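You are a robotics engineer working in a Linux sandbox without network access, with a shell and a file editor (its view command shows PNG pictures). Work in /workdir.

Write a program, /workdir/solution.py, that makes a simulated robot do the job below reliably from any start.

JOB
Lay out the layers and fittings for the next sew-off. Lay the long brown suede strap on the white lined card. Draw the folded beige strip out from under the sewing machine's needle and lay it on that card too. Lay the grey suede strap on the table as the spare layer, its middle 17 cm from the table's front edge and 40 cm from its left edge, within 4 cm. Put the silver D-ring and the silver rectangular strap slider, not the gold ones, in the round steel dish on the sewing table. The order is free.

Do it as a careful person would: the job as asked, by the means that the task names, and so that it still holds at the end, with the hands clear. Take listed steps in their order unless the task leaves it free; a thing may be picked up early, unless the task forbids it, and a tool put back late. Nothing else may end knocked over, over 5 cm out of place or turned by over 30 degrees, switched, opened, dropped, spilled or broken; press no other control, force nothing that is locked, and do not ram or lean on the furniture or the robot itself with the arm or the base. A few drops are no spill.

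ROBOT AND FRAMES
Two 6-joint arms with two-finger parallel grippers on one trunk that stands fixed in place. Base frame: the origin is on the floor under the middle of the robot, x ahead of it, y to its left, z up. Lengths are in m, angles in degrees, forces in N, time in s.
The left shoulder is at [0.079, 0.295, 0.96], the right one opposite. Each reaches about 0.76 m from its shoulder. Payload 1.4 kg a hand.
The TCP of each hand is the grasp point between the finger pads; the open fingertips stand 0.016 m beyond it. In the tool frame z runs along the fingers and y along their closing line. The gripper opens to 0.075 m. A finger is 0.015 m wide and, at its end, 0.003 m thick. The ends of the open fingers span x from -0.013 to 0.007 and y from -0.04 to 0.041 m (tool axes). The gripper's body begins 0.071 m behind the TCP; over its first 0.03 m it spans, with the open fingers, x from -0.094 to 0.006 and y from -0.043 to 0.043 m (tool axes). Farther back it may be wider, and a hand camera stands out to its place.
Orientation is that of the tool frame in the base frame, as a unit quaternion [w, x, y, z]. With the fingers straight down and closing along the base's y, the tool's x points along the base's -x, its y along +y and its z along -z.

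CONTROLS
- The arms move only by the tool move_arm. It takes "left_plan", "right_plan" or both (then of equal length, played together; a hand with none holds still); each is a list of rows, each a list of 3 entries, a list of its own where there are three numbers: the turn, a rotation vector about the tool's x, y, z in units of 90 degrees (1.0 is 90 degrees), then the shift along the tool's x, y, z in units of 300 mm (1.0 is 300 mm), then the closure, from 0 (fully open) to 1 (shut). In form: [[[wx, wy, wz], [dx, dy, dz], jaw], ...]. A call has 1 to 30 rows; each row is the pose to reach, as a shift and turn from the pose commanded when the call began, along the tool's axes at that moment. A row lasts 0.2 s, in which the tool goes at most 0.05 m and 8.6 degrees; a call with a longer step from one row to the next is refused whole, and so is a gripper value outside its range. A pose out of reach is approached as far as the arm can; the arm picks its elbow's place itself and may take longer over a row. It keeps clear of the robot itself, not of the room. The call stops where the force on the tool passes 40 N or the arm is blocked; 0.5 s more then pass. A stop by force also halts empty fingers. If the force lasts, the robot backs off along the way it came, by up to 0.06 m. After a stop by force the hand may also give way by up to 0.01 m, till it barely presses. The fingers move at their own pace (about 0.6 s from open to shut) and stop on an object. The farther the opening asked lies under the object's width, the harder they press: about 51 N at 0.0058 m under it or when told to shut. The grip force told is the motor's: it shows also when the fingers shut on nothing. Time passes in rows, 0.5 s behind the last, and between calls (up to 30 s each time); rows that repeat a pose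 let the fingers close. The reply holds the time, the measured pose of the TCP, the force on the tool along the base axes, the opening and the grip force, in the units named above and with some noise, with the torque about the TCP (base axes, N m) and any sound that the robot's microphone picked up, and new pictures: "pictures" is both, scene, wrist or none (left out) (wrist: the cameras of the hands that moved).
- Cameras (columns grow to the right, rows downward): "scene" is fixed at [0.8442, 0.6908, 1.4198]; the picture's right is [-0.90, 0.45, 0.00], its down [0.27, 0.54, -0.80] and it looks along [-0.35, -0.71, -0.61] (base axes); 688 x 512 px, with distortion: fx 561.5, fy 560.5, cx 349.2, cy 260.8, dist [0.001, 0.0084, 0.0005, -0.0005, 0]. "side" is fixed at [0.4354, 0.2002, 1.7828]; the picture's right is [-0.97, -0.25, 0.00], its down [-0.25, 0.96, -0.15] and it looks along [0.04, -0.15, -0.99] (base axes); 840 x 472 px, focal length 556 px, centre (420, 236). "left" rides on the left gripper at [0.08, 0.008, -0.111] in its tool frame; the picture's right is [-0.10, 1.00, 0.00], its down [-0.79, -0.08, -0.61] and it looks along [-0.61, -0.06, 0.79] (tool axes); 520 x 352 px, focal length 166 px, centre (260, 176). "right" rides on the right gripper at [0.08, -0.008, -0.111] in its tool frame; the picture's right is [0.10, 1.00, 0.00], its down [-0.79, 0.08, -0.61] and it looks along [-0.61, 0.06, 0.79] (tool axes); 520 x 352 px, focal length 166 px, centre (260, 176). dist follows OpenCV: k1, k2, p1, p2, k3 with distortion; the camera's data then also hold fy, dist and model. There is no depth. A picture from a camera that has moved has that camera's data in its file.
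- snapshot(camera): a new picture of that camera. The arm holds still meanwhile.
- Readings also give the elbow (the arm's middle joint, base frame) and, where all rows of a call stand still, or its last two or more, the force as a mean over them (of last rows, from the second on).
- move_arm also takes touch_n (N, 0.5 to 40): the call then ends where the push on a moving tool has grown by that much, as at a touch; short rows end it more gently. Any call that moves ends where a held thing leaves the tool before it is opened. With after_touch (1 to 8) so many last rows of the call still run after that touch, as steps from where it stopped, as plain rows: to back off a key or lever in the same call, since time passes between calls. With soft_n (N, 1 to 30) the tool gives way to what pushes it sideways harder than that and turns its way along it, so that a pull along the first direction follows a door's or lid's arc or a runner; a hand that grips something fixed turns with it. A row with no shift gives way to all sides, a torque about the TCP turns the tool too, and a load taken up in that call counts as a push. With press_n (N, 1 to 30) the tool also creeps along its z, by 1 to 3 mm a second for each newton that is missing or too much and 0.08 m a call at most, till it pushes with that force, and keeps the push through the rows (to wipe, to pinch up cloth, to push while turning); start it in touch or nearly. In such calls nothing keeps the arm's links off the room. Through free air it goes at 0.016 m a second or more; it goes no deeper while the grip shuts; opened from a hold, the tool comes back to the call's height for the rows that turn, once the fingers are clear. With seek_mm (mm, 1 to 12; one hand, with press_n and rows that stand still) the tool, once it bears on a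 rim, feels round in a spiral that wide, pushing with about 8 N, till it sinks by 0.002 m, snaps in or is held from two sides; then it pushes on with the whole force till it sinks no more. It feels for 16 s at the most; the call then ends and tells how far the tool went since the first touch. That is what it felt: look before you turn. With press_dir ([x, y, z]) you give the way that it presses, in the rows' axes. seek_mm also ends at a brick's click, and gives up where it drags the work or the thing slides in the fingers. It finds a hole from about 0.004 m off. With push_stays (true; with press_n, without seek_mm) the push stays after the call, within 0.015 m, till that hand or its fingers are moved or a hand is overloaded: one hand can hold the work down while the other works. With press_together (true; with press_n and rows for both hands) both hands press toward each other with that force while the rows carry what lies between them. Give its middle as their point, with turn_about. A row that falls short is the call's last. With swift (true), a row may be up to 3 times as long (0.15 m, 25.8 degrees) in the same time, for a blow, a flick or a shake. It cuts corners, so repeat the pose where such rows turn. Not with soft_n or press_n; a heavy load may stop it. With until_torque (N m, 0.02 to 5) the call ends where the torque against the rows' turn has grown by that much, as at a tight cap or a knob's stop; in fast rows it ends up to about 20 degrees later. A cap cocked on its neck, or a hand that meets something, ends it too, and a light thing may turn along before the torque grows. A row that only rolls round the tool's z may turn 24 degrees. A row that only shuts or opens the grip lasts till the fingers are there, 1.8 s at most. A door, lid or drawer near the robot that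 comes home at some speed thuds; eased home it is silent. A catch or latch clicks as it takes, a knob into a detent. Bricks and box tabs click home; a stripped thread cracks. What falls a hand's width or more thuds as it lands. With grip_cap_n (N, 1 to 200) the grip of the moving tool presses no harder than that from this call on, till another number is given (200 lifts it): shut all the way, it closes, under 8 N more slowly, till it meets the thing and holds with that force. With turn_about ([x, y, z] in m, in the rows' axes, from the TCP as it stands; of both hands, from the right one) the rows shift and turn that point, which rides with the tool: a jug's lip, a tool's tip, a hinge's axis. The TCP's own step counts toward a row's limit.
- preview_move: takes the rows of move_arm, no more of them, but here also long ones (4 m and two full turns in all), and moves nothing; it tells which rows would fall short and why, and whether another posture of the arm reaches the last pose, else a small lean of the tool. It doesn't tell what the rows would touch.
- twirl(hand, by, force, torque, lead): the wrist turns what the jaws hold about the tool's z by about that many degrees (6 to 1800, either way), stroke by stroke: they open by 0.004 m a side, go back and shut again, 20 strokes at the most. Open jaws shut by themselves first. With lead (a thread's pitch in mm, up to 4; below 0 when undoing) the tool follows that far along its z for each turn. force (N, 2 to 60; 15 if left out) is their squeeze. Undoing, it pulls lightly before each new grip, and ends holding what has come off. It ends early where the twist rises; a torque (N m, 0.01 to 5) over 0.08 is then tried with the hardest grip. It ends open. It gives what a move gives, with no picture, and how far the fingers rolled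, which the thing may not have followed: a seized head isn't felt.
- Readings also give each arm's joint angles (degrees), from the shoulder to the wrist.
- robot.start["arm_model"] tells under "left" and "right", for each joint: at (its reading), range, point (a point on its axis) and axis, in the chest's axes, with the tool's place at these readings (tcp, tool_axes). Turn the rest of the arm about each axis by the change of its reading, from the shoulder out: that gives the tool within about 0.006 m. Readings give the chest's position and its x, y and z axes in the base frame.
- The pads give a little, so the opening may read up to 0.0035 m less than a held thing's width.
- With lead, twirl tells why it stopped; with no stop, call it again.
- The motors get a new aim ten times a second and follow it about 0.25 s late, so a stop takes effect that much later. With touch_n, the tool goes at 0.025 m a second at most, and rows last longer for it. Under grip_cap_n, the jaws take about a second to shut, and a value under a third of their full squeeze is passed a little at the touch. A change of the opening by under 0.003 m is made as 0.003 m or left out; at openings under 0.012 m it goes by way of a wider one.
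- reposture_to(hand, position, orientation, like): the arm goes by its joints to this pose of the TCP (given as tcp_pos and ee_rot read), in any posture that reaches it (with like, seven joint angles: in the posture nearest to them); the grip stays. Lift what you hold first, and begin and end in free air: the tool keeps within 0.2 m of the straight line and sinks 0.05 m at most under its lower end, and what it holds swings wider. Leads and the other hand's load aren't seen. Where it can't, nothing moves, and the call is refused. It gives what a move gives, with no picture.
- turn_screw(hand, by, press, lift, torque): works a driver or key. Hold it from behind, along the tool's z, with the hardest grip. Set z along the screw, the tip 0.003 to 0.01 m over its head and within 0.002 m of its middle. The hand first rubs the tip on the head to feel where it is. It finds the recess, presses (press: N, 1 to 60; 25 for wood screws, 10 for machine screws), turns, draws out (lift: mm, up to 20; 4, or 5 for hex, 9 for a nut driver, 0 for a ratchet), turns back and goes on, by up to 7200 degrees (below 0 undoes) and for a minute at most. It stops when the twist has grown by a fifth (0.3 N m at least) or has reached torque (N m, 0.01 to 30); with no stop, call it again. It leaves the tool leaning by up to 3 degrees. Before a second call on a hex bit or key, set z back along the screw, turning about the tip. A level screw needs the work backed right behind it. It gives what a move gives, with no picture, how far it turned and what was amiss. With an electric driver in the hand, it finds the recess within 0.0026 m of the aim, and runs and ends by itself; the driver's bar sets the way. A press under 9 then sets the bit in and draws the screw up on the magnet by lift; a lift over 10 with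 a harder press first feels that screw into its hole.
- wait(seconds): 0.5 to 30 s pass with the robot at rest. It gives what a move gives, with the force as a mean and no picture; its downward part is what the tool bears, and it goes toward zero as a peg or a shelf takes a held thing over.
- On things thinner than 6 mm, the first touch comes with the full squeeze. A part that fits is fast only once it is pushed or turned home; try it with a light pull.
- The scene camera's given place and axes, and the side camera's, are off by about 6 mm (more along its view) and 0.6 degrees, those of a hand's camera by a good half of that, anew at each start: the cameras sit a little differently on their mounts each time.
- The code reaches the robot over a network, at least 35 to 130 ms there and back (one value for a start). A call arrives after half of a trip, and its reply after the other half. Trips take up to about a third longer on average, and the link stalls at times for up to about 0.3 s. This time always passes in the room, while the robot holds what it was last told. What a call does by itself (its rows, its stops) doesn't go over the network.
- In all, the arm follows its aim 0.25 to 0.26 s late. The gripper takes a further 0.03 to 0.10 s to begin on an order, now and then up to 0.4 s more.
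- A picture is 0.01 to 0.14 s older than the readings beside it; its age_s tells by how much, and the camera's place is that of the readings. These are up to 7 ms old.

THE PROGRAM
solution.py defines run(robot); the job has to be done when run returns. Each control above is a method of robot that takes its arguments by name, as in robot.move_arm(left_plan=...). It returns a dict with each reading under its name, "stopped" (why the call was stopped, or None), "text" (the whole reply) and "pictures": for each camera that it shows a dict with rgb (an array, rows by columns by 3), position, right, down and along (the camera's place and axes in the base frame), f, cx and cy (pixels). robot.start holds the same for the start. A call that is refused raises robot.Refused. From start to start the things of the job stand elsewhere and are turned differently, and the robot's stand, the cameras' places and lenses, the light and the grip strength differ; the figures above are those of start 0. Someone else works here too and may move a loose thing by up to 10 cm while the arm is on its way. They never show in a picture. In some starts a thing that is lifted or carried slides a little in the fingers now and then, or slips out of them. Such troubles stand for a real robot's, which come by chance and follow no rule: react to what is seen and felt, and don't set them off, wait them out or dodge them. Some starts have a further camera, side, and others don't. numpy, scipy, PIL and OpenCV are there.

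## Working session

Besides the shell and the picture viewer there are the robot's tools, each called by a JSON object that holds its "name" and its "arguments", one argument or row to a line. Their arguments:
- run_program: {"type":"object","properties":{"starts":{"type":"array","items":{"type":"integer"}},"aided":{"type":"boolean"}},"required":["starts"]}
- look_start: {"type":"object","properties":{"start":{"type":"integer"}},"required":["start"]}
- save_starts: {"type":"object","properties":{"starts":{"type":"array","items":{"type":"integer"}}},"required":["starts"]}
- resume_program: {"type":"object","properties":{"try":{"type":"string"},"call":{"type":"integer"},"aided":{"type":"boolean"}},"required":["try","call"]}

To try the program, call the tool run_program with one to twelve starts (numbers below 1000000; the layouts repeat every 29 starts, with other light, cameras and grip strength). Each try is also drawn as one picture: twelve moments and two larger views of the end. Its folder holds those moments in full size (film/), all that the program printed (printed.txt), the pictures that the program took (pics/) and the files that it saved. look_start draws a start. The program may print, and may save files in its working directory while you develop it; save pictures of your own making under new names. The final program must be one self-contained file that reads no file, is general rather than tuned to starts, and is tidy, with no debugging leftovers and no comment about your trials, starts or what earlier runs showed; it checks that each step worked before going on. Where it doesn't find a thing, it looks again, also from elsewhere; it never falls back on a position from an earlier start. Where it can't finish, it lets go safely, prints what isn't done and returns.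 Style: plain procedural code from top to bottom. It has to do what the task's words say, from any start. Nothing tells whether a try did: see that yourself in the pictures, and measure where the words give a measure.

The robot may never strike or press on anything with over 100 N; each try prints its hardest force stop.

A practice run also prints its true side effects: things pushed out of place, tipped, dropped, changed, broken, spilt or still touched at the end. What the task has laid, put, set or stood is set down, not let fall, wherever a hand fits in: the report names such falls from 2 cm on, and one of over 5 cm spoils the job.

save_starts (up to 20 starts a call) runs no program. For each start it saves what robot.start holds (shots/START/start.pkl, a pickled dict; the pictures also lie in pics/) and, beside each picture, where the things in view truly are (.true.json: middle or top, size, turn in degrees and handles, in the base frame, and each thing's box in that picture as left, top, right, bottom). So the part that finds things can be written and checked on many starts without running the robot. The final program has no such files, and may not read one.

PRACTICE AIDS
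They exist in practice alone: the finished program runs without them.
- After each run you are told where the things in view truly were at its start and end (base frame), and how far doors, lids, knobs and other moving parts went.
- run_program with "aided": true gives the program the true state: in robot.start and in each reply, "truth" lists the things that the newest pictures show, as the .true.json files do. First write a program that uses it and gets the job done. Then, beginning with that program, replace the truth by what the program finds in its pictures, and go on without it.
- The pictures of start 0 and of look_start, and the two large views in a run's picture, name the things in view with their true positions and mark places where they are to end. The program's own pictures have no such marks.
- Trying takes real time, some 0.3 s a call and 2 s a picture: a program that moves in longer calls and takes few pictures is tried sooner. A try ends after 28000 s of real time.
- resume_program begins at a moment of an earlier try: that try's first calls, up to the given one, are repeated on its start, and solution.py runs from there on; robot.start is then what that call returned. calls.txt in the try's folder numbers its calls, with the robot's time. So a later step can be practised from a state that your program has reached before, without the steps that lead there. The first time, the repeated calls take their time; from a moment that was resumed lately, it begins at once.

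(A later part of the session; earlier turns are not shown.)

{"name": "run_program", "arguments": {
  "starts": [215,239,213,214,216,217,218,219,221,222],
  "aided": true
}}

```text
start 215: the program ran to its end; ended at 380 s after 221 calls; force stops 0; side effects: none; picture: runs/031_start215/film.png
truly, at the start (base frame, m): suede strap middle [0.5, 0.26, 0.761], its own corners [[0.424, 0.277, 0.763], [0.427, 0.232, 0.761], [0.576, 0.243, 0.761], [0.573, 0.288, 0.763]], 100% lying open; job card middle [0.567, 0.074, 0.76], turned 109.0 degrees; folded suede strip middle [0.752, 0.001, 0.83], its own corners [[0.807, 0.019, 0.859], [0.807, -0.018, 0.859], [0.805, -0.019, 0.861], [0.805, 0.019, 0.861]], 45% lying open; suede strap middle [0.48, 0.449, 0.761], its own corners [[0.408, 0.477, 0.763], [0.404, 0.432, 0.761], [0.553, 0.421, 0.761], [0.557, 0.465, 0.763]], 100% lying open; sewing table front top [0.46, -0.1, 0.76], turned -90.0 degrees; D-ring middle [0.417, 0.159, 0.762], turned -147.0 degrees; fittings dish middle [0.501, -0.142, 0.781], turned -22.0 degrees; strap slider middle [0.438, 0.078, 0.762], turned -28.0 degrees; zigzag slider middle [0.701, -0.1, 1.001], slid to 0.0 (shut 0.0, open 0.036); thread tension dial middle [0.71, -0.038, 0.926], turned to -0.0 degrees (shut 0.0, open 240.0)
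truly, at the end (base frame, m): suede strap middle [0.549, 0.072, 0.765], its own corners [[0.548, 0.15, 0.763], [0.505, 0.137, 0.761], [0.551, -0.006, 0.764], [0.593, 0.009, 0.769]], 100% lying open; job card middle [0.571, 0.075, 0.76], turned 109.0 degrees; folded suede strip middle [0.596, 0.082, 0.772], its own corners [[0.631, 0.029, 0.789], [0.595, 0.019, 0.79], [0.592, 0.02, 0.799], [0.628, 0.029, 0.797]], 47% lying open; suede strap middle [0.493, 0.264, 0.765], its own corners [[0.419, 0.287, 0.762], [0.418, 0.242, 0.765], [0.567, 0.241, 0.764], [0.568, 0.285, 0.767]], 100% lying open; sewing table front top [0.46, -0.1, 0.76], turned -90.0 degrees; D-ring middle [0.498, -0.122, 0.776], turned -149.0 degrees; fittings dish middle [0.501, -0.142, 0.781], turned -22.0 degrees; strap slider middle [0.498, -0.167, 0.776], turned -30.0 degrees; suede brush middle [0.65, -0.6, 0.776], turned -10.0 degrees
truly, parts that move: zigzag slider slides from 0 (shut) to 36 (open) mm: 0 at the start, 0 to 0 on the way, 0 at the end; thread tension dial turns from 0 (shut) to 240 (open) degrees: -0 at the start, -0 to -0 on the way, 0 at the end; slide plate slides from 0 (shut) to 50 (open) mm: 0 at the start, 0 to 0 on the way, 0 at the end; leather clip jaw turns from 0 (shut) to 28 (open) degrees: -0 at the start, -0 to -0 on the way, -0 at the end; presser foot slides from 0 (shut) to 12 (open) mm: 11.4 at the start, 11.4 to 11.7 on the way, 11.7 at the end; presser foot lever turns from 0 (shut) to 85 (open) degrees: 81.1 at the start, 81.1 to 83.3 on the way, 83.2 at the end; foot pressure knob turns from 0 (shut) to 180 (open) degrees: 90 at the start, 90 to 90 on the way, 90 at the end; drop feed knob turns from 0 (shut) to 90 (open) degrees: 0 at the start, 0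 to 0 on the way, 0 at the end
All is laid out.

start 239: the program ran to its end; ended at 362 s after 220 calls; force stops 0; side effects: none; picture: runs/031_start239/film.png
truly, at the start (base frame, m): suede strap middle [0.17, 0.467, 0.761], its own corners [[0.104, 0.425, 0.763], [0.138, 0.396, 0.761], [0.236, 0.509, 0.761], [0.201, 0.538, 0.763]], 100% lying open; job card middle [0.26, 0.304, 0.76], turned -73.0 degrees; folded suede strip middle [0.532, 0.462, 0.83], its own corners [[0.557, 0.514, 0.859], [0.584, 0.487, 0.859], [0.583, 0.485, 0.861], [0.556, 0.512, 0.861]], 45% lying open; suede strap middle [0.022, 0.587, 0.761], its own corners [[-0.049, 0.555, 0.763], [-0.02, 0.521, 0.761], [0.094, 0.618, 0.761], [0.065, 0.652, 0.763]], 100% lying open; sewing table front top [0.396, 0.184, 0.76], turned -45.0 degrees; D-ring middle [0.303, 0.142, 0.762], turned -114.0 degrees; fittings dish middle [0.468, 0.028, 0.781], turned 30.0 degrees; strap slider middle [0.398, 0.258, 0.762], turned -62.0 degrees; thread take-up lever middle [0.523, 0.443, 0.997], turned to 0.0 degrees (shut -25.0, open 60.0); thread tension dial middle [0.529, 0.405, 0.926], turned to -0.0 degrees (shut 0.0, open 240.0); foot pressure knob middle [0.535, 0.466, 1.054], turned to 90.0 degrees (shut 0.0, open 180.0); zigzag slider middle [0.566, 0.354, 1.001], slid to 0.0 (shut 0.0, open 0.036); needle bar middle [0.531, 0.458, 0.884], slid to -0.0 (shut -0.024, open 0.01); presser foot middle [0.535, 0.467, 0.863], slid to 0.0114 (shut 0.0, open 0.012); slide plate middle [0.498, 0.49, 0.821], slid to 0.0 (shut 0.0, open 0.05); doubled suede offcut middle [0.346, 0.557, 0.762], its own corners [[0.344, 0.624, 0.761], [0.384, 0.612, 0.761], [0.385, 0.604, 0.762],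 [0.345, 0.617, 0.762]], 55% lying open
truly, at the end (base frame, m): suede strap middle [0.246, 0.285, 0.77], its own corners [[0.253, 0.362, 0.772], [0.209, 0.353, 0.77], [0.24, 0.208, 0.762], [0.281, 0.216, 0.764]], 95% lying open; job card middle [0.266, 0.3, 0.76], turned -74.0 degrees; folded suede strip middle [0.275, 0.314, 0.77], its own corners [[0.323, 0.279, 0.797], [0.292, 0.257, 0.797], [0.292, 0.259, 0.797], [0.322, 0.281, 0.797]], 45% lying open; suede strap middle [0.166, 0.467, 0.767], its own corners [[0.097, 0.431, 0.761], [0.129, 0.399, 0.761], [0.234, 0.503, 0.77], [0.203, 0.535, 0.77]], 100% lying open; sewing table front top [0.396, 0.184, 0.76], turned -45.0 degrees; D-ring middle [0.448, 0.042, 0.776], turned -151.0 degrees; fittings dish middle [0.468, 0.028, 0.781], turned 31.0 degrees; strap slider middle [0.477, 0.011, 0.776], turned -30.0 degrees; thread take-up lever middle [0.523, 0.443, 0.997], turned to 0.1 degrees (shut -25.0, open 60.0); foot pressure knob middle [0.535, 0.466, 1.054], turned to 90.0 degrees (shut 0.0, open 180.0); thread tension dial middle [0.529, 0.405, 0.926], turned to 0.0 degrees (shut 0.0, open 240.0); needle bar middle [0.531, 0.458, 0.884], slid to -0.0 (shut -0.024, open 0.01); doubled suede offcut middle [0.346, 0.557, 0.762], its own corners [[0.344, 0.624, 0.761], [0.384, 0.612, 0.761], [0.385, 0.604, 0.762], [0.345, 0.617, 0.762]], 55% lying open; slide plate middle [0.498, 0.49, 0.821], slid to 0.0 (shut 0.0, open 0.05); presser foot middle [0.535, 0.467, 0.863], slid to 0.0117 (shut 0.0, open 0.012); doubled suede offcut middle [0.282, 0.6, 0.762], its own corners [[0.301, 0.658, 0.761], [0.336, 0.63, 0.761], [0.329, 0.624, 0.762], [0.294, 0.652, 0.762]], 55% lying open
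truly, parts that move: thread take-up lever turns from -25 (shut) to 60 (open) degrees: 0 at the start, 0 to 0.1 on the way, 0.1 at the end; thread tension dial turns from 0 (shut) to 240 (open) degrees: -0 at the start, -0 to -0 on the way, 0 at the end; foot pressure knob turns from 0 (shut) to 180 (open) degrees: 90 at the start, 90 to 90 on the way, 90 at the end; zigzag slider slides from 0 (shut) to 36 (open) mm: 0 at the start, 0 to 0 on the way, 0 at the end; needle bar slides from -24 (shut) to 10 (open) mm: -0 at the start, -0 to -0 on the way, -0 at the end; presser foot slides from 0 (shut) to 12 (open) mm: 11.4 at the start, 11.4 to 11.7 on the way, 11.7 at the end; slide plate slides from 0 (shut) to 50 (open) mm: 0 at the start, 0 to 0 on the way, 0 at the end; presser foot thumb screw turns from 0 (shut) to 90 (open) degrees: 0 at the start, 0 to 0 on the way, 0 at the end
All is laid out.

start 213: the program ran to its end; ended at 346 s after 224 calls; force stops 0; side effects: none; picture: runs/031_start213/film.png
truly, at the start (base frame, m): suede strap middle [0.5, 0.16, 0.761], its own corners [[0.424, 0.177, 0.763], [0.427, 0.132, 0.761], [0.576, 0.143, 0.761], [0.573, 0.188, 0.763]], 100% lying open; job card middle [0.451, 0.056, 0.76], turned -168.0 degrees; folded suede strip middle [0.752, -0.1, 0.83], its own corners [[0.807, -0.081, 0.859], [0.807, -0.119, 0.859], [0.805, -0.119, 0.861], [0.805, -0.082, 0.861]], 45% lying open; suede strap middle [0.481, 0.349, 0.761], its own corners [[0.408, 0.377, 0.763], [0.404, 0.332, 0.761], [0.553, 0.32, 0.761], [0.557, 0.365, 0.763]], 100% lying open; sewing table front top [0.46, -0.2, 0.76], turned -90.0 degrees; D-ring middle [0.381, -0.111, 0.762], turned -179.0 degrees; fittings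 dish middle [0.528, -0.24, 0.781], turned -137.0 degrees; strap slider middle [0.404, -0.074, 0.762], turned -81.0 degrees; zigzag slider middle [0.701, -0.2, 1.001], slid to 0.0 (shut 0.0, open 0.036); thread tension dial middle [0.71, -0.138, 0.926], turned to -0.0 degrees (shut 0.0, open 240.0); stitch length dial middle [0.702, -0.322, 0.972], turned to 200.0 degrees (shut 0.0, open 250.0); doubled suede offcut middle [0.673, 0.175, 0.762], its own corners [[0.729, 0.202, 0.761], [0.733, 0.158, 0.761], [0.724, 0.159, 0.762], [0.719, 0.203, 0.762]], 55% lying open; reverse button middle [0.705, -0.322, 0.917], slid to -0.0 (shut 0.0, open 0.007); doubled suede offcut middle [0.689, 0.099, 0.762], its own corners [[0.735, 0.148, 0.761], [0.754, 0.111, 0.761], [0.749, 0.105, 0.762], [0.73, 0.143, 0.762]], 55% lying open
truly, at the end (base frame, m): suede strap middle [0.446, 0.078, 0.768], its own corners [[0.369, 0.087, 0.761], [0.376, 0.043, 0.761], [0.522, 0.069, 0.767], [0.514, 0.113, 0.77]], 99% lying open; job card middle [0.453, 0.059, 0.76], turned -167.0 degrees; folded suede strip middle [0.463, 0.035, 0.77], its own corners [[0.51, 0.07, 0.797], [0.522, 0.034, 0.797], [0.521, 0.033, 0.797], [0.509, 0.069, 0.797]], 45% lying open; suede strap middle [0.496, 0.166, 0.765], its own corners [[0.422, 0.188, 0.762], [0.422, 0.143, 0.761], [0.571, 0.143, 0.768], [0.571, 0.188, 0.768]], 100% lying open; sewing table front top [0.46, -0.2, 0.76], turned -90.0 degrees; D-ring middle [0.527, -0.22, 0.776], turned -179.0 degrees; fittings dish middle [0.528, -0.24, 0.781], turned -137.0 degrees; strap slider middle [0.523, -0.261, 0.776], turned -80.0 degrees; stitch length dial middle [0.702, -0.322, 0.972], turned to 200.0 degrees (shut 0.0, open 250.0); reverse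 button middle [0.705, -0.322, 0.917], slid to -0.0 (shut 0.0, open 0.007); power switch middle [0.705, -0.332, 0.882], slid to 0.02 (shut 0.0, open 0.02)
truly, parts that move: zigzag slider slides from 0 (shut) to 36 (open) mm: 0 at the start, 0 to 0 on the way, 0 at the end; thread tension dial turns from 0 (shut) to 240 (open) degrees: -0 at the start, -0 to -0 on the way, 0 at the end; stitch length dial turns from 0 (shut) to 250 (open) degrees: 200 at the start, 200 to 200 on the way, 200 at the end; reverse button slides from 0 (shut) to 7 (open) mm: -0 at the start, -0 to -0 on the way, -0 at the end; power switch slides from 0 (shut) to 20 (open) mm: 20 at the start, 20 to 20 on the way, 20 at the end; leather clip jaw turns from 0 (shut) to 28 (open) degrees: -0 at the start, -0 to -0 on the way, -0 at the end; slide plate slides from 0 (shut) to 50 (open) mm: 0 at the start, 0 to 0 on the way, 0 at the end; presser foot thumb screw turns from 0 (shut) to 90 (open) degrees: 0 at the start, 0 to 0 on the way, 0 at the end
All is laid out.

start 214: the program ran to its end; ended at 354 s after 222 calls; force stops 0; side effects: none; picture: runs/031_start214/film.png
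truly, at the start (base frame, m): suede strap middle [0.5, 0.21, 0.761], its own corners [[0.424, 0.227, 0.763], [0.427, 0.182, 0.761], [0.576, 0.193, 0.761], [0.573, 0.238, 0.763]], 100% lying open; job card middle [0.414, -0.01, 0.76], turned -153.0 degrees; folded suede strip middle [0.752, -0.05, 0.83], its own corners [[0.807, -0.031, 0.859], [0.807, -0.069, 0.859], [0.805, -0.069, 0.861], [0.805, -0.032, 0.861]], 45% lying open; suede strap middle [0.481, 0.399, 0.761], its own corners [[0.408, 0.427, 0.763], [0.404, 0.382, 0.761], [0.553, 0.37, 0.761], [0.557, 0.415, 0.763]], 100% lying open; sewing table front top [0.46, -0.15, 0.76], turned -90.0 degrees; D-ring middle [0.534, -0.101, 0.762], turned -34.0 degrees; fittings dish middle [0.505, -0.266, 0.781], turned -95.0 degrees; strap slider middle [0.58, -0.138, 0.762], turned 174.0 degrees; zigzag slider middle [0.701, -0.15, 1.001], slid to 0.0 (shut 0.0, open 0.036); stitch length dial middle [0.702, -0.272, 0.972], turned to 200.0 degrees (shut 0.0, open 250.0); thread tension dial middle [0.71, -0.088, 0.926], turned to -0.0 degrees (shut 0.0, open 240.0); reverse button middle [0.705, -0.272, 0.917], slid to -0.0 (shut 0.0, open 0.007); drop feed knob middle [0.693, -0.255, 0.832], turned to 0.0 degrees (shut 0.0, open 90.0); power switch middle [0.705, -0.282, 0.882], slid to 0.02 (shut 0.0, open 0.02)
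truly, at the end (base frame, m): suede strap middle [0.403, 0.005, 0.768], its own corners [[0.327, -0.005, 0.761], [0.345, -0.046, 0.761], [0.48, 0.015, 0.767], [0.462, 0.055, 0.77]], 100% lying open; job card middle [0.415, -0.01, 0.76], turned -153.0 degrees; folded suede strip middle [0.423, -0.036, 0.77], its own corners [[0.469, 0.008, 0.788], [0.485, -0.026, 0.787], [0.486, -0.029, 0.788], [0.47, 0.005, 0.79]], 47% lying open; suede strap middle [0.499, 0.211, 0.764], its own corners [[0.425, 0.236, 0.765], [0.423, 0.191, 0.764], [0.573, 0.186, 0.764], [0.574, 0.231, 0.764]], 100% lying open; sewing table front top [0.46, -0.15, 0.76], turned -90.0 degrees; D-ring middle [0.51, -0.244, 0.776], turned -31.0 degrees; fittings dish middle [0.505, -0.266, 0.781], turned -95.0 degrees; strap slider middle [0.507, -0.286, 0.776], turned 170.0 degrees; stitch length dial middle [0.702, -0.272, 0.972], turned to 200.0 degrees (shut 0.0, open 250.0)
truly, parts that move: zigzag slider slides from 0 (shut) to 36 (open) mm: 0 at the start, 0 to 0 on the way, 0 at the end; stitch length dial turns from 0 (shut) to 250 (open) degrees: 200 at the start, 200 to 200 on the way, 200 at the end; thread tension dial turns from 0 (shut) to 240 (open) degrees: -0 at the start, -0 to -0 on the way, 0 at the end; reverse button slides from 0 (shut) to 7 (open) mm: -0 at the start, -0 to -0 on the way, -0 at the end; drop feed knob turns from 0 (shut) to 90 (open) degrees: 0 at the start, 0 to 0 on the way, 0 at the end; power switch slides from 0 (shut) to 20 (open) mm: 20 at the start, 20 to 20 on the way, 20 at the end; leather clip jaw turns from 0 (shut) to 28 (open) degrees: -0 at the start, -0 to -0 on the way, -0 at the end; slide plate slides from 0 (shut) to 50 (open) mm: 0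 at the start, 0 to 0 on the way, 0 at the end
All is laid out.

start 216: the program ran to its end; ended at 421 s after 257 calls; force stops 1, the hardest at 40 N; side effects: none; picture: runs/031_start216/film.png
truly, at the start (base frame, m): suede strap middle [0.55, 0.26, 0.761], its own corners [[0.474, 0.277, 0.763], [0.477, 0.232, 0.761], [0.626, 0.243, 0.761], [0.623, 0.288, 0.763]], 100% lying open; job card middle [0.569, 0.062, 0.76], turned -8.0 degrees; folded suede strip middle [0.802, 0.0, 0.83], its own corners [[0.857, 0.019, 0.859], [0.857, -0.019, 0.859], [0.855, -0.019, 0.861], [0.855, 0.018, 0.861]], 45% lying open; suede strap middle [0.531, 0.449, 0.761], its own corners [[0.458, 0.477, 0.763], [0.454, 0.432, 0.761], [0.603, 0.42, 0.761], [0.607, 0.465, 0.763]], 100% lying open; sewing table front top [0.51, -0.1, 0.76], turned -90.0 degrees; D-ring middle [0.42, -0.085, 0.762], turned 177.0 degrees; fittings dish middle [0.499, -0.272, 0.781], turned -22.0 degrees; strap slider middle [0.517, -0.136, 0.762], turned -158.0 degrees
truly, at the end (base frame, m): suede strap middle [0.587, 0.099, 0.768], its own corners [[0.52, 0.139, 0.77], [0.509, 0.095, 0.772], [0.654, 0.061, 0.761], [0.664, 0.105, 0.762]], 100% lying open; job card middle [0.579, 0.08, 0.76], turned -12.0 degrees; folded suede strip middle [0.567, 0.057, 0.769], its own corners [[0.625, 0.048, 0.796], [0.608, 0.015, 0.797], [0.609, 0.018, 0.798], [0.625, 0.052, 0.797]], 47% lying open; suede strap middle [0.547, 0.266, 0.766], its own corners [[0.472, 0.287, 0.762], [0.473, 0.242, 0.761], [0.621, 0.244, 0.77], [0.621, 0.288, 0.769]], 100% lying open; sewing table front top [0.51, -0.1, 0.76], turned -90.0 degrees; D-ring middle [0.499, -0.25, 0.776], turned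 171.0 degrees; fittings dish middle [0.499, -0.272, 0.781], turned -22.0 degrees; strap slider middle [0.495, -0.295, 0.776], turned -160.0 degrees
truly, parts that move: slide plate slides from 0 (shut) to 50 (open) mm: 0 at the start, 0 to 0 on the way, 0 at the end; leather clip jaw turns from 0 (shut) to 28 (open) degrees: -0 at the start, -0 to -0 on the way, -0 at the end; thread tension dial turns from 0 (shut) to 240 (open) degrees: -0 at the start, -0 to -0 on the way, 0 at the end; needle bar slides from -24 (shut) to 10 (open) mm: -0 at the start, -0.1 to -0 on the way, -0.1 at the end; presser foot slides from 0 (shut) to 12 (open) mm: 11.4 at the start, 11.4 to 11.7 on the way, 11.7 at the end; thread take-up lever turns from -25 (shut) to 60 (open) degrees: 0 at the start, 0 to 0.1 on the way, 0.1 at the end; presser foot thumb screw turns from 0 (shut) to 90 (open) degrees: 0 at the start, 0 to 0 on the way, 0 at the end; zigzag slider slides from 0 (shut) to 36 (open) mm: 0 at the start, 0 to 0 on the way, 0 at the end
Mishap: the right hand was stopped (stopped in row 1 (right hand): the force on the tool passed its limit at 40 N (the readings are from after the stop); the commanded pose is now the measured one).
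Mishap: the beige strip slipped out of the fingers.
All is laid out.

start 217: the program ran to its end; ended at 659 s after 413 calls; force stops 0; side effects: dish tipped; dish on the floor; dish was pushed out of place; dish was dropped, not set down; picture: runs/031_start217/film.png
truly, at the start (base frame, m): suede strap middle [0.55, 0.21, 0.761], its own corners [[0.474, 0.227, 0.763], [0.477, 0.182, 0.761], [0.626, 0.193, 0.761], [0.623, 0.238, 0.763]], 100% lying open; job card middle [0.542, 0.044, 0.76], turned 7.0 degrees; folded suede strip middle [0.802, -0.05, 0.83], its own corners [[0.857, -0.031, 0.859], [0.857, -0.069, 0.859], [0.855, -0.069, 0.861], [0.855, -0.032, 0.861]], 45% lying open; suede strap middle [0.531, 0.399, 0.761], its own corners [[0.458, 0.427, 0.763], [0.454, 0.382, 0.761], [0.603, 0.37, 0.761], [0.607, 0.415, 0.763]], 100% lying open; sewing table front top [0.51, -0.15, 0.76], turned -90.0 degrees; D-ring middle [0.539, -0.165, 0.762], turned -102.0 degrees; fittings dish middle [0.476, -0.319, 0.781], turned -121.0 degrees; strap slider middle [0.625, -0.113, 0.762], turned -143.0 degrees; zigzag slider middle [0.751, -0.15, 1.001], slid to 0.0 (shut 0.0, open 0.036)
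truly, at the end (base frame, m): suede strap middle [0.55, 0.076, 0.77], its own corners [[0.473, 0.086, 0.771], [0.48, 0.042, 0.774], [0.627, 0.067, 0.762], [0.618, 0.111, 0.761]], 100% lying open; job card middle [0.549, 0.055, 0.76], turned 9.0 degrees; folded suede strip middle [0.551, 0.039, 0.769], its own corners [[0.608, 0.057, 0.794], [0.606, 0.02, 0.795], [0.603, 0.012, 0.797], [0.608, 0.049, 0.798]], 50% lying open; suede strap middle [0.551, 0.216, 0.765], its own corners [[0.476, 0.237, 0.762], [0.477, 0.192, 0.762], [0.626, 0.195, 0.768], [0.625, 0.24, 0.767]], 100% lying open; sewing table front top [0.51, -0.15, 0.76], turned -90.0 degrees; D-ring middle [0.452, -0.383, 0.762], turned -119.0 degrees; fittings dish middle [0.34, -0.129, 0.021], turned 117.0 degrees; strap slider middle [0.451, -0.427, 0.762], turned -110.0 degrees
truly, parts that move: zigzag slider slides from 0 (shut) to 36 (open) mm: 0 at the start, 0 to 0 on the way, 0 at the end; leather clip jaw turns from 0 (shut) to 28 (open) degrees: -0 at the start, -0 to -0 on the way, -0 at the end; slide plate slides from 0 (shut) to 50 (open) mm: 0 at the start, 0 to 0 on the way, 0 at the end; thread tension dial turns from 0 (shut) to 240 (open) degrees: -0 at the start, -0 to -0 on the way, 0 at the end; needle bar slides from -24 (shut) to 10 (open) mm: -0 at the start, -0 to -0 on the way, -0 at the end; presser foot slides from 0 (shut) to 12 (open) mm: 11.4 at the start, 11.4 to 11.7 on the way, 11.7 at the end; thread take-up lever turns from -25 (shut) to 60 (open) degrees: 0 at the start, 0 to 0 on the way, 0 at the end; stitch length dial turns from 0 (shut) to 250 (open) degrees: 200 at the start, 200 to 200 on the way, 200 at the end
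Mishap: the fingers missed the D-ring.
Mishap: the right hand was stopped (stopped in row 6 (right hand): the held thing left the tool; the commanded pose is now the measured one).
Mishap: the fingers missed the beige strip.
Mishap: the beige strip slipped out of the fingers.
All is laid out.

start 218: the program ran to its end; ended at 367 s after 228 calls; force stops 0; side effects: none; picture: runs/031_start218/film.png
truly, at the start (base frame, m): suede strap middle [0.5, 0.16, 0.761], its own corners [[0.424, 0.177, 0.763], [0.427, 0.132, 0.761], [0.576, 0.143, 0.761], [0.573, 0.188, 0.763]], 100% lying open; job card middle [0.443, -0.015, 0.76], turned 43.0 degrees; folded suede strip middle [0.752, -0.1, 0.83], its own corners [[0.807, -0.081, 0.859], [0.807, -0.119, 0.859], [0.805, -0.119, 0.861], [0.805, -0.082, 0.861]], 45% lying open; suede strap middle [0.481, 0.349, 0.761], its own corners [[0.408, 0.377, 0.763], [0.404, 0.332, 0.761], [0.553, 0.32, 0.761], [0.557, 0.365, 0.763]], 100% lying open; sewing table front top [0.46, -0.2, 0.76], turned -90.0 degrees; D-ring middle [0.463, -0.162, 0.762], turned -14.0 degrees; fittings dish middle [0.468, -0.297, 0.781], turned 44.0 degrees; strap slider middle [0.579, -0.036, 0.762], turned 61.0 degrees; zigzag slider middle [0.701, -0.2, 1.001], slid to 0.0 (shut 0.0, open 0.036); thread tension dial middle [0.71, -0.138, 0.926], turned to -0.0 degrees (shut 0.0, open 240.0); stitch length dial middle [0.702, -0.322, 0.972], turned to 200.0 degrees (shut 0.0, open 250.0)
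truly, at the end (base frame, m): suede strap middle [0.426, 0.004, 0.765], its own corners [[0.357, -0.032, 0.761], [0.388, -0.064, 0.761], [0.495, 0.04, 0.765], [0.464, 0.072, 0.769]], 100% lying open; job card middle [0.446, -0.015, 0.76], turned 43.0 degrees; folded suede strip middle [0.457, -0.036, 0.77], its own corners [[0.494, 0.017, 0.785], [0.517, -0.012, 0.785], [0.518, -0.014, 0.786], [0.495, 0.016, 0.786]], 46% lying open; suede strap middle [0.502, 0.16, 0.764], its own corners [[0.427, 0.182, 0.764], [0.427, 0.137, 0.764], [0.577, 0.138, 0.764], [0.576, 0.183, 0.764]], 100% lying open; sewing table front top [0.46, -0.2, 0.76], turned -90.0 degrees; D-ring middle [0.467, -0.278, 0.776], turned -12.0 degrees; fittings dish middle [0.468, -0.297, 0.781], turned 44.0 degrees; strap slider middle [0.465, -0.322, 0.776], turned 69.0 degrees; stitch length dial middle [0.702, -0.322, 0.972], turned to 200.0 degrees (shut 0.0, open 250.0); reverse button middle [0.705, -0.322, 0.917], slid to -0.0 (shut 0.0, open 0.007); power switch middle [0.705, -0.332, 0.882], slid to 0.02 (shut 0.0, open 0.02)
truly, parts that move: zigzag slider slides from 0 (shut) to 36 (open) mm: 0 at the start, 0 to 0 on the way, 0 at the end; thread tension dial turns from 0 (shut) to 240 (open) degrees: -0 at the start, -0 to -0 on the way, 0 at the end; stitch length dial turns from 0 (shut) to 250 (open) degrees: 200 at the start, 200 to 200 on the way, 200 at the end; reverse button slides from 0 (shut) to 7 (open) mm: -0 at the start, -0 to -0 on the way, -0 at the end; power switch slides from 0 (shut) to 20 (open) mm: 20 at the start, 20 to 20 on the way, 20 at the end; leather clip jaw turns from 0 (shut) to 28 (open) degrees: -0 at the start, -0 to -0 on the way, -0 at the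 end; slide plate slides from 0 (shut) to 50 (open) mm: 0 at the start, 0 to 0 on the way, 0 at the end; presser foot slides from 0 (shut) to 12 (open) mm: 11.4 at the start, 11.4 to 11.7 on the way, 11.7 at the end
All is laid out.

start 219: the program ran to its end; ended at 385 s after 238 calls; force stops 0; side effects: none; picture: runs/031_start219/film.png
truly, at the start (base frame, m): suede strap middle [0.55, 0.16, 0.761], its own corners [[0.474, 0.177, 0.763], [0.477, 0.132, 0.761], [0.626, 0.143, 0.761], [0.623, 0.188, 0.763]], 100% lying open; job card middle [0.508, 0.075, 0.76], turned -179.0 degrees; folded suede strip middle [0.802, -0.1, 0.83], its own corners [[0.857, -0.081, 0.859], [0.857, -0.119, 0.859], [0.855, -0.119, 0.861], [0.855, -0.082, 0.861]], 45% lying open; suede strap middle [0.531, 0.349, 0.761], its own corners [[0.458, 0.377, 0.763], [0.454, 0.332, 0.761], [0.603, 0.32, 0.761], [0.607, 0.365, 0.763]], 100% lying open; sewing table front top [0.51, -0.2, 0.76], turned -90.0 degrees; D-ring middle [0.404, 0.039, 0.762], turned -41.0 degrees; fittings dish middle [0.517, -0.318, 0.781], turned -69.0 degrees; strap slider middle [0.471, -0.052, 0.762], turned -9.0 degrees
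truly, at the end (base frame, m): suede strap middle [0.507, 0.097, 0.767], its own corners [[0.432, 0.117, 0.762], [0.434, 0.072, 0.761], [0.583, 0.078, 0.766], [0.58, 0.123, 0.769]], 100% lying open; job card middle [0.509, 0.075, 0.76], turned -179.0 degrees; folded suede strip middle [0.511, 0.051, 0.769], its own corners [[0.571, 0.074, 0.787], [0.574, 0.037, 0.786], [0.573, 0.034, 0.787], [0.571, 0.071, 0.788]], 47% lying open; suede strap middle [0.549, 0.161, 0.767], its own corners [[0.473, 0.181, 0.763], [0.475, 0.136, 0.761], [0.624, 0.141, 0.77], [0.622, 0.186, 0.769]], 100% lying open; sewing table front top [0.51, -0.2, 0.76], turned -90.0 degrees; D-ring middle [0.513, -0.291, 0.776], turned -38.0 degrees; fittings dish middle [0.517, -0.318, 0.781], turned -69.0 degrees; strap slider middle [0.515, -0.337, 0.776], turned 10.0 degrees
truly, parts that move: leather clip jaw turns from 0 (shut) to 28 (open) degrees: -0 at the start, -0 to -0 on the way, -0 at the end; slide plate slides from 0 (shut) to 50 (open) mm: 0 at the start, 0 to 0 on the way, 0 at the end; presser foot thumb screw turns from 0 (shut) to 90 (open) degrees: 0 at the start, 0 to 0 on the way, 0 at the end; thread tension dial turns from 0 (shut) to 240 (open) degrees: -0 at the start, -0 to -0 on the way, 0 at the end; zigzag slider slides from 0 (shut) to 36 (open) mm: 0 at the start, 0 to 0 on the way, 0 at the end; presser foot slides from 0 (shut) to 12 (open) mm: 11.4 at the start, 11.4 to 11.7 on the way, 11.7 at the end; foot pressure knob turns from 0 (shut) to 180 (open) degrees: 90 at the start, 90 to 90 on the way, 90 at the end; stitch length dial turns from 0 (shut) to 250 (open) degrees: 200 at the start, 200 to 200 on the way, 200 at the end
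All is laid out.

start 221: the program ran to its end; ended at 357 s after 221 calls; force stops 0; side effects: none; picture: runs/031_start221/film.png
truly, at the start (base frame, m): suede strap middle [0.5, 0.26, 0.761], its own corners [[0.424, 0.277, 0.763], [0.427, 0.232, 0.761], [0.576, 0.243, 0.761], [0.573, 0.288, 0.763]], 100% lying open; job card middle [0.414, 0.092, 0.76], turned 20.0 degrees; folded suede strip middle [0.752, 0.0, 0.83], its own corners [[0.807, 0.019, 0.859], [0.807, -0.019, 0.859], [0.805, -0.019, 0.861], [0.805, 0.018, 0.861]], 45% lying open; suede strap middle [0.481, 0.449, 0.761], its own corners [[0.408, 0.477, 0.763], [0.404, 0.432, 0.761], [0.553, 0.42, 0.761], [0.557, 0.465, 0.763]], 100% lying open; sewing table front top [0.46, -0.1, 0.76], turned -90.0 degrees; D-ring middle [0.453, -0.029, 0.762], turned 77.0 degrees; fittings dish middle [0.427, -0.22, 0.781], turned 51.0 degrees; strap slider middle [0.567, -0.022, 0.762], turned -155.0 degrees; zigzag slider middle [0.701, -0.1, 1.001], slid to 0.0 (shut 0.0, open 0.036); thread tension dial middle [0.71, -0.038, 0.926], turned to -0.0 degrees (shut 0.0, open 240.0)
truly, at the end (base frame, m): suede strap middle [0.404, 0.106, 0.767], its own corners [[0.327, 0.103, 0.761], [0.342, 0.06, 0.761], [0.482, 0.111, 0.767], [0.466, 0.153, 0.77]], 100% lying open; job card middle [0.415, 0.092, 0.76], turned 21.0 degrees; folded suede strip middle [0.428, 0.068, 0.77], its own corners [[0.47, 0.108, 0.797], [0.487, 0.075, 0.797], [0.485, 0.075, 0.797], [0.468, 0.109, 0.797]], 46% lying open; suede strap middle [0.497, 0.266, 0.767], its own corners [[0.422, 0.287, 0.762], [0.423, 0.243, 0.761], [0.571, 0.244, 0.77], [0.571, 0.289, 0.769]], 100% lying open; sewing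 table front top [0.46, -0.1, 0.76], turned -90.0 degrees; D-ring middle [0.425, -0.196, 0.776], turned 71.0 degrees; fittings dish middle [0.427, -0.22, 0.781], turned 51.0 degrees; strap slider middle [0.427, -0.241, 0.776], turned -140.0 degrees; suede brush middle [0.65, -0.6, 0.776], turned -10.0 degrees
truly, parts that move: zigzag slider slides from 0 (shut) to 36 (open) mm: 0 at the start, 0 to 0 on the way, 0 at the end; thread tension dial turns from 0 (shut) to 240 (open) degrees: -0 at the start, -0 to -0 on the way, 0 at the end; slide plate slides from 0 (shut) to 50 (open) mm: 0 at the start, 0 to 0 on the way, 0 at the end; leather clip jaw turns from 0 (shut) to 28 (open) degrees: -0 at the start, -0 to -0 on the way, -0 at the end; presser foot slides from 0 (shut) to 12 (open) mm: 11.4 at the start, 11.4 to 11.7 on the way, 11.7 at the end; presser foot lever turns from 0 (shut) to 85 (open) degrees: 81.1 at the start, 81.1 to 83.4 on the way, 83.4 at the end; presser foot thumb screw turns from 0 (shut) to 90 (open) degrees: 0 at the start, 0 to 0 on the way, 0 at the end; foot pressure knob turns from 0 (shut) to 180 (open) degrees: 90 at the start, 90 to 90 on the way, 90 at the end
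All is laid out.

start 222: the program ran to its end; ended at 350 s after 223 calls; force stops 0; side effects: none; picture: runs/031_start222/film.png
truly, at the start (base frame, m): suede strap middle [0.5, 0.26, 0.761], its own corners [[0.424, 0.277, 0.763], [0.427, 0.232, 0.761], [0.576, 0.243, 0.761], [0.573, 0.288, 0.763]], 100% lying open; job card middle [0.431, -0.098, 0.76], turned -12.0 degrees; folded suede strip middle [0.752, 0.0, 0.83], its own corners [[0.807, 0.019, 0.859], [0.807, -0.019, 0.859], [0.805, -0.019, 0.861], [0.805, 0.018, 0.861]], 45% lying open; suede strap middle [0.481, 0.449, 0.761], its own corners [[0.408, 0.477, 0.763], [0.404, 0.432, 0.761], [0.553, 0.42, 0.761], [0.557, 0.465, 0.763]], 100% lying open; sewing table front top [0.46, -0.1, 0.76], turned -90.0 degrees; D-ring middle [0.374, -0.196, 0.762], turned -59.0 degrees; fittings dish middle [0.477, -0.305, 0.781], turned 88.0 degrees; strap slider middle [0.541, -0.182, 0.762], turned -5.0 degrees; zigzag slider middle [0.701, -0.1, 1.001], slid to 0.0 (shut 0.0, open 0.036); stitch length dial middle [0.702, -0.222, 0.972], turned to 200.0 degrees (shut 0.0, open 250.0); reverse button middle [0.705, -0.222, 0.917], slid to -0.0 (shut 0.0, open 0.007); thread tension dial middle [0.71, -0.038, 0.926], turned to -0.0 degrees (shut 0.0, open 240.0); power switch middle [0.705, -0.232, 0.882], slid to 0.02 (shut 0.0, open 0.02); drop feed knob middle [0.693, -0.205, 0.832], turned to 0.0 degrees (shut 0.0, open 90.0); bobbin winder latch middle [0.729, -0.224, 1.051], slid to 0.0 (shut 0.0, open 0.008)
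truly, at the end (base frame, m): suede strap middle [0.441, -0.074, 0.767], its own corners [[0.374, -0.036, 0.762], [0.364, -0.079, 0.761], [0.509, -0.112, 0.765], [0.518, -0.068, 0.769]], 100% lying open; job card middle [0.436, -0.097, 0.76], turned -12.0 degrees; folded suede strip middle [0.443, -0.123, 0.771], its own corners [[0.5, -0.109, 0.797], [0.497, -0.146, 0.796], [0.495, -0.147, 0.796], [0.499, -0.11, 0.797]], 45% lying open; suede strap middle [0.497, 0.263, 0.765], its own corners [[0.423, 0.288, 0.762], [0.422, 0.243, 0.762], [0.57, 0.238, 0.768], [0.572, 0.283, 0.767]], 100% lying open; sewing table front top [0.46, -0.1, 0.76], turned -90.0 degrees; D-ring middle [0.473, -0.278, 0.776], turned -60.0 degrees; fittings dish middle [0.477, -0.305, 0.781], turned 88.0 degrees; strap slider middle [0.475, -0.323, 0.776], turned 11.0 degrees; suede brush middle [0.65, -0.6, 0.776], turned -10.0 degrees
truly, parts that move: zigzag slider slides from 0 (shut) to 36 (open) mm: 0 at the start, 0 to 0 on the way, 0 at the end; stitch length dial turns from 0 (shut) to 250 (open) degrees: 200 at the start, 200 to 200 on the way, 200 at the end; reverse button slides from 0 (shut) to 7 (open) mm: -0 at the start, -0 to -0 on the way, -0 at the end; thread tension dial turns from 0 (shut) to 240 (open) degrees: -0 at the start, -0 to -0 on the way, 0 at the end; power switch slides from 0 (shut) to 20 (open) mm: 20 at the start, 20 to 20 on the way, 20 at the end; drop feed knob turns from 0 (shut) to 90 (open) degrees: 0 at the start, 0 to 0 on the way, 0 at the end; bobbin winder latch slides from 0 (shut) to 8 (open) mm: 0 at the start, 0 to 0 on the way, 0 at the end; slide plate slides from 0 (shut) to 50 (open) mm: 0 at the start, 0 to 0 on the way, 0 at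 the end
All is laid out.
```

```bash
cd /workdir/dev && python3 score.py 031; cat ../runs/031_start217/say.txt | cut -c1-170 | sed -n '3,75p'
```

```text
031_start213 bro: strip -3,17 card 3/1° | gre: strip -4,26 brown 3,-20 card 3/1° | end: strip -4,26 brown 3,-20 card 3/1°
031_start214 bro: strip -3,17 card 1/0° | gre: strip 5,27 brown 4,-19 card 1/0° | end: strip 5,27 brown 4,-19 card 1/0°
031_start215 bro: strip -4,-25 card 2/0° | gre: strip -2,-26 brown 4,22 card 4/0° | end: strip -2,-26 brown 4,22 card 4/0°
031_start216 bro: strip -8,-24 card 20/-4° | gre: strip -7,-25 brown 4,20 card 20/-4° | end: strip -7,-25 brown 4,20 card 20/-4°
031_start217 bro: strip -3,-15 card 13/2° | gre: strip -1,-16 brown 4,21 card 13/2° | end: strip -1,-16 brown 4,21 card 13/2°
031_start218 bro: strip -5,-19 card 2/0° | gre: strip -6,-23 brown -2,28 card 3/0° | end: strip -6,-23 brown -2,28 card 3/0°
031_start219 bro: strip -1,19 card 1/0° | gre: strip -2,24 brown 2,-22 card 1/0° | end: strip -2,24 brown 2,-22 card 1/0°
031_start221 bro: strip 2,-19 card 1/0° | gre: strip 4,-27 brown -5,17 card 1/0° | end: strip 4,-27 brown -5,17 card 1/0°
031_start222 bro: strip 12,-11 card 5/0° | gre: strip 12,-24 brown 0,24 card 5/0° | end: strip 12,-24 brown 0,24 card 5/0°
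031_start239 bro: strip -2,13 card 12/-2° | gre: strip -11,13 brown 9,-23 card 7/0° | end: strip -11,13 brown 9,-23 card 7/0°
36 {'card': array([0.54 , 0.049, 0.118]), 'brown strap': array([0.549, 0.217, 0.069]), 'grey strap': array([ 0.53 ,  0.409, -0.125]), 'D-ring': array([ 0.54 , -0.162,  4.
36 ===== D-ring
36 pinch D-ring right cost 0.0 tilt 5 offset 0.000
39   find right D-ring (array([ 0.535, -0.161,  4.576]), 0.77)
39 pinch D-ring right cost 0.0 tilt 5 offset 0.000
52 touch [0.0034 0.0019 0.0036] 2 0.034
53 gap 0.0 44.1 [0.009  0.0043 0.0063]
53 PRINT Mishap: the fingers missed the D-ring.
60   find right D-ring (array([ 0.539, -0.16 ,  4.681]), 0.83)
63   find right D-ring (array([ 0.538, -0.159,  4.445]), 0.66)
66   find right D-ring (array([ 0.538, -0.165,  4.445]), 0.84)
66 ===== D-ring
66 pinch D-ring right cost 0.0 tilt 5 offset 0.000
69   find right strap slider (array([ 0.621, -0.113,  0.649]), 0.84)
69   find right D-ring (array([ 0.537, -0.166,  4.445]), 0.84)
69 pinch D-ring right cost 0.1 tilt 5 offset 0.000
80 touch [0.0009 0.0021 0.0033] 2 0.023
81 gap 0.0058 57.3 [0.0063 0.0018 0.0167]
82 STOP stopped in row 6 (right hand): the held thing left the tool; the commanded pose is now the measured one
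82 SHORT []
82 PRINT Mishap: the right hand was stopped (stopped in row 6 (right hand): the held thing left the tool; the commanded pose is now the measured one).
89   find right D-ring (array([ 0.541, -0.156,  4.366]), 0.9)
92   find right D-ring (array([ 0.614, -0.115,  2.036]), 0.67)
95   find right D-ring (array([ 0.54 , -0.16 ,  4.314]), 0.84)
95 ===== D-ring
95 pinch D-ring right cost 0.0 tilt 5 offset 0.000
98   find right strap slider None
98   find right D-ring (array([ 0.54 , -0.156,  4.366]), 0.83)
98 pinch D-ring right cost 0.0 tilt 5 offset 0.000
109 touch [0.0007 0.0008 0.0042] 2 0.013
110 gap 0.0077 57.4 [-0.0016 -0.0017  0.0219]
112   find side dish (array([ 0.512, -0.233,  0.021]), 0.21)
113   find scene dish (array([ 0.512, -0.227, -0.084]), 0.63)
113 lay cost 0.0 tilt 5 heading 340
118   find right dish (array([ 0.49 , -0.276,  0.047]), 0.69)
118 lay cost 0.0 tilt 5 heading 340
122   find right dish (array([ 0.476, -0.316,  0.151]), 0.68)
122 lay cost 0.0 tilt 5 heading 340
126   find right dish (array([ 0.463, -0.359,  0.047]), 0.65)
126 lay cost 0.0 tilt 5 heading 340
130   find right dish (array([ 0.45 , -0.404,  0.047]), 0.61)
142 touch [0.0009 0.0033 0.0074] 2 0.023
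143 release 0.0038 [-0.0003 -0.0082  0.0447]
149   find right D-ring (array([0.435, 0.006, 3.319]), 0.42)
152   find right D-ring (array([ 0.526, -0.033,  1.827]), 0.44)
155   find right D-ring (array([ 0.539, -0.112,  4.393]), 0.47)
158   find right D-ring (array([ 0.557, -0.112,  4.393]), 0.48)
162   find left D-ring (array([0.656, 0.244, 1.513]), 0.41)
166   find right D-ring (array([ 0.546, -0.146,  4.131]), 0.87)
166 ===== D-ring
166 pinch D-ring right cost 0.0 tilt 5 offset 0.000
169   find right strap slider None
169   find right D-ring (array([ 0.546, -0.145,  4.131]), 0.85)
169 pinch D-ring right cost 0.0 tilt 5 offset 0.000
177 touch [-0.0004 -0.0004  0.0012] 1 0.016
178 gap 0.0301 57.3 [ 0.0009 -0.0004  0.0016]
180   find side dish (array([ 0.307, -0.597, -0.11 ]), 0.15)
181   find scene dish (array([ 0.312, -0.213, -0.137]), 0.17)
181 lay cost 0.0 tilt 5 heading 330
184   find right dish (array([ 0.317, -0.441, -0.084]), 0.19)
185   find side dish (array([ 0.307, -0.594, -0.11 ]), 0.16)
186   find scene dish (array([ 0.479, -0.337, -0.137]), 0.17)
197 touch [ 0.0008 -0.     -0.007 ] 0 0.01
200 release 0.0301 [ 0.0009  0.0004 -0.004 ]
206   find right dish (array([ 0.312, -0.225, -0.11 ]), 0.11)
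206   in dish D-ring False
206   find right D-ring (array([ 0.45 , -0.38 ,  4.209]), 0.96)
206 ===== strap slider
206 pinch strap slider right cost 0.4 tilt 25 offset 0.000
209   find right strap slider (array([ 0.62 , -0.107,  0.649]), 0.68)
209 pinch strap slider right cost 0.4 tilt 29 offset 0.000
217 touch [ 0.     -0.0003  0.0038] 2 0.011
218 gap 0.0298 56.6 [0.0006 0.0046 0.003 ]
```

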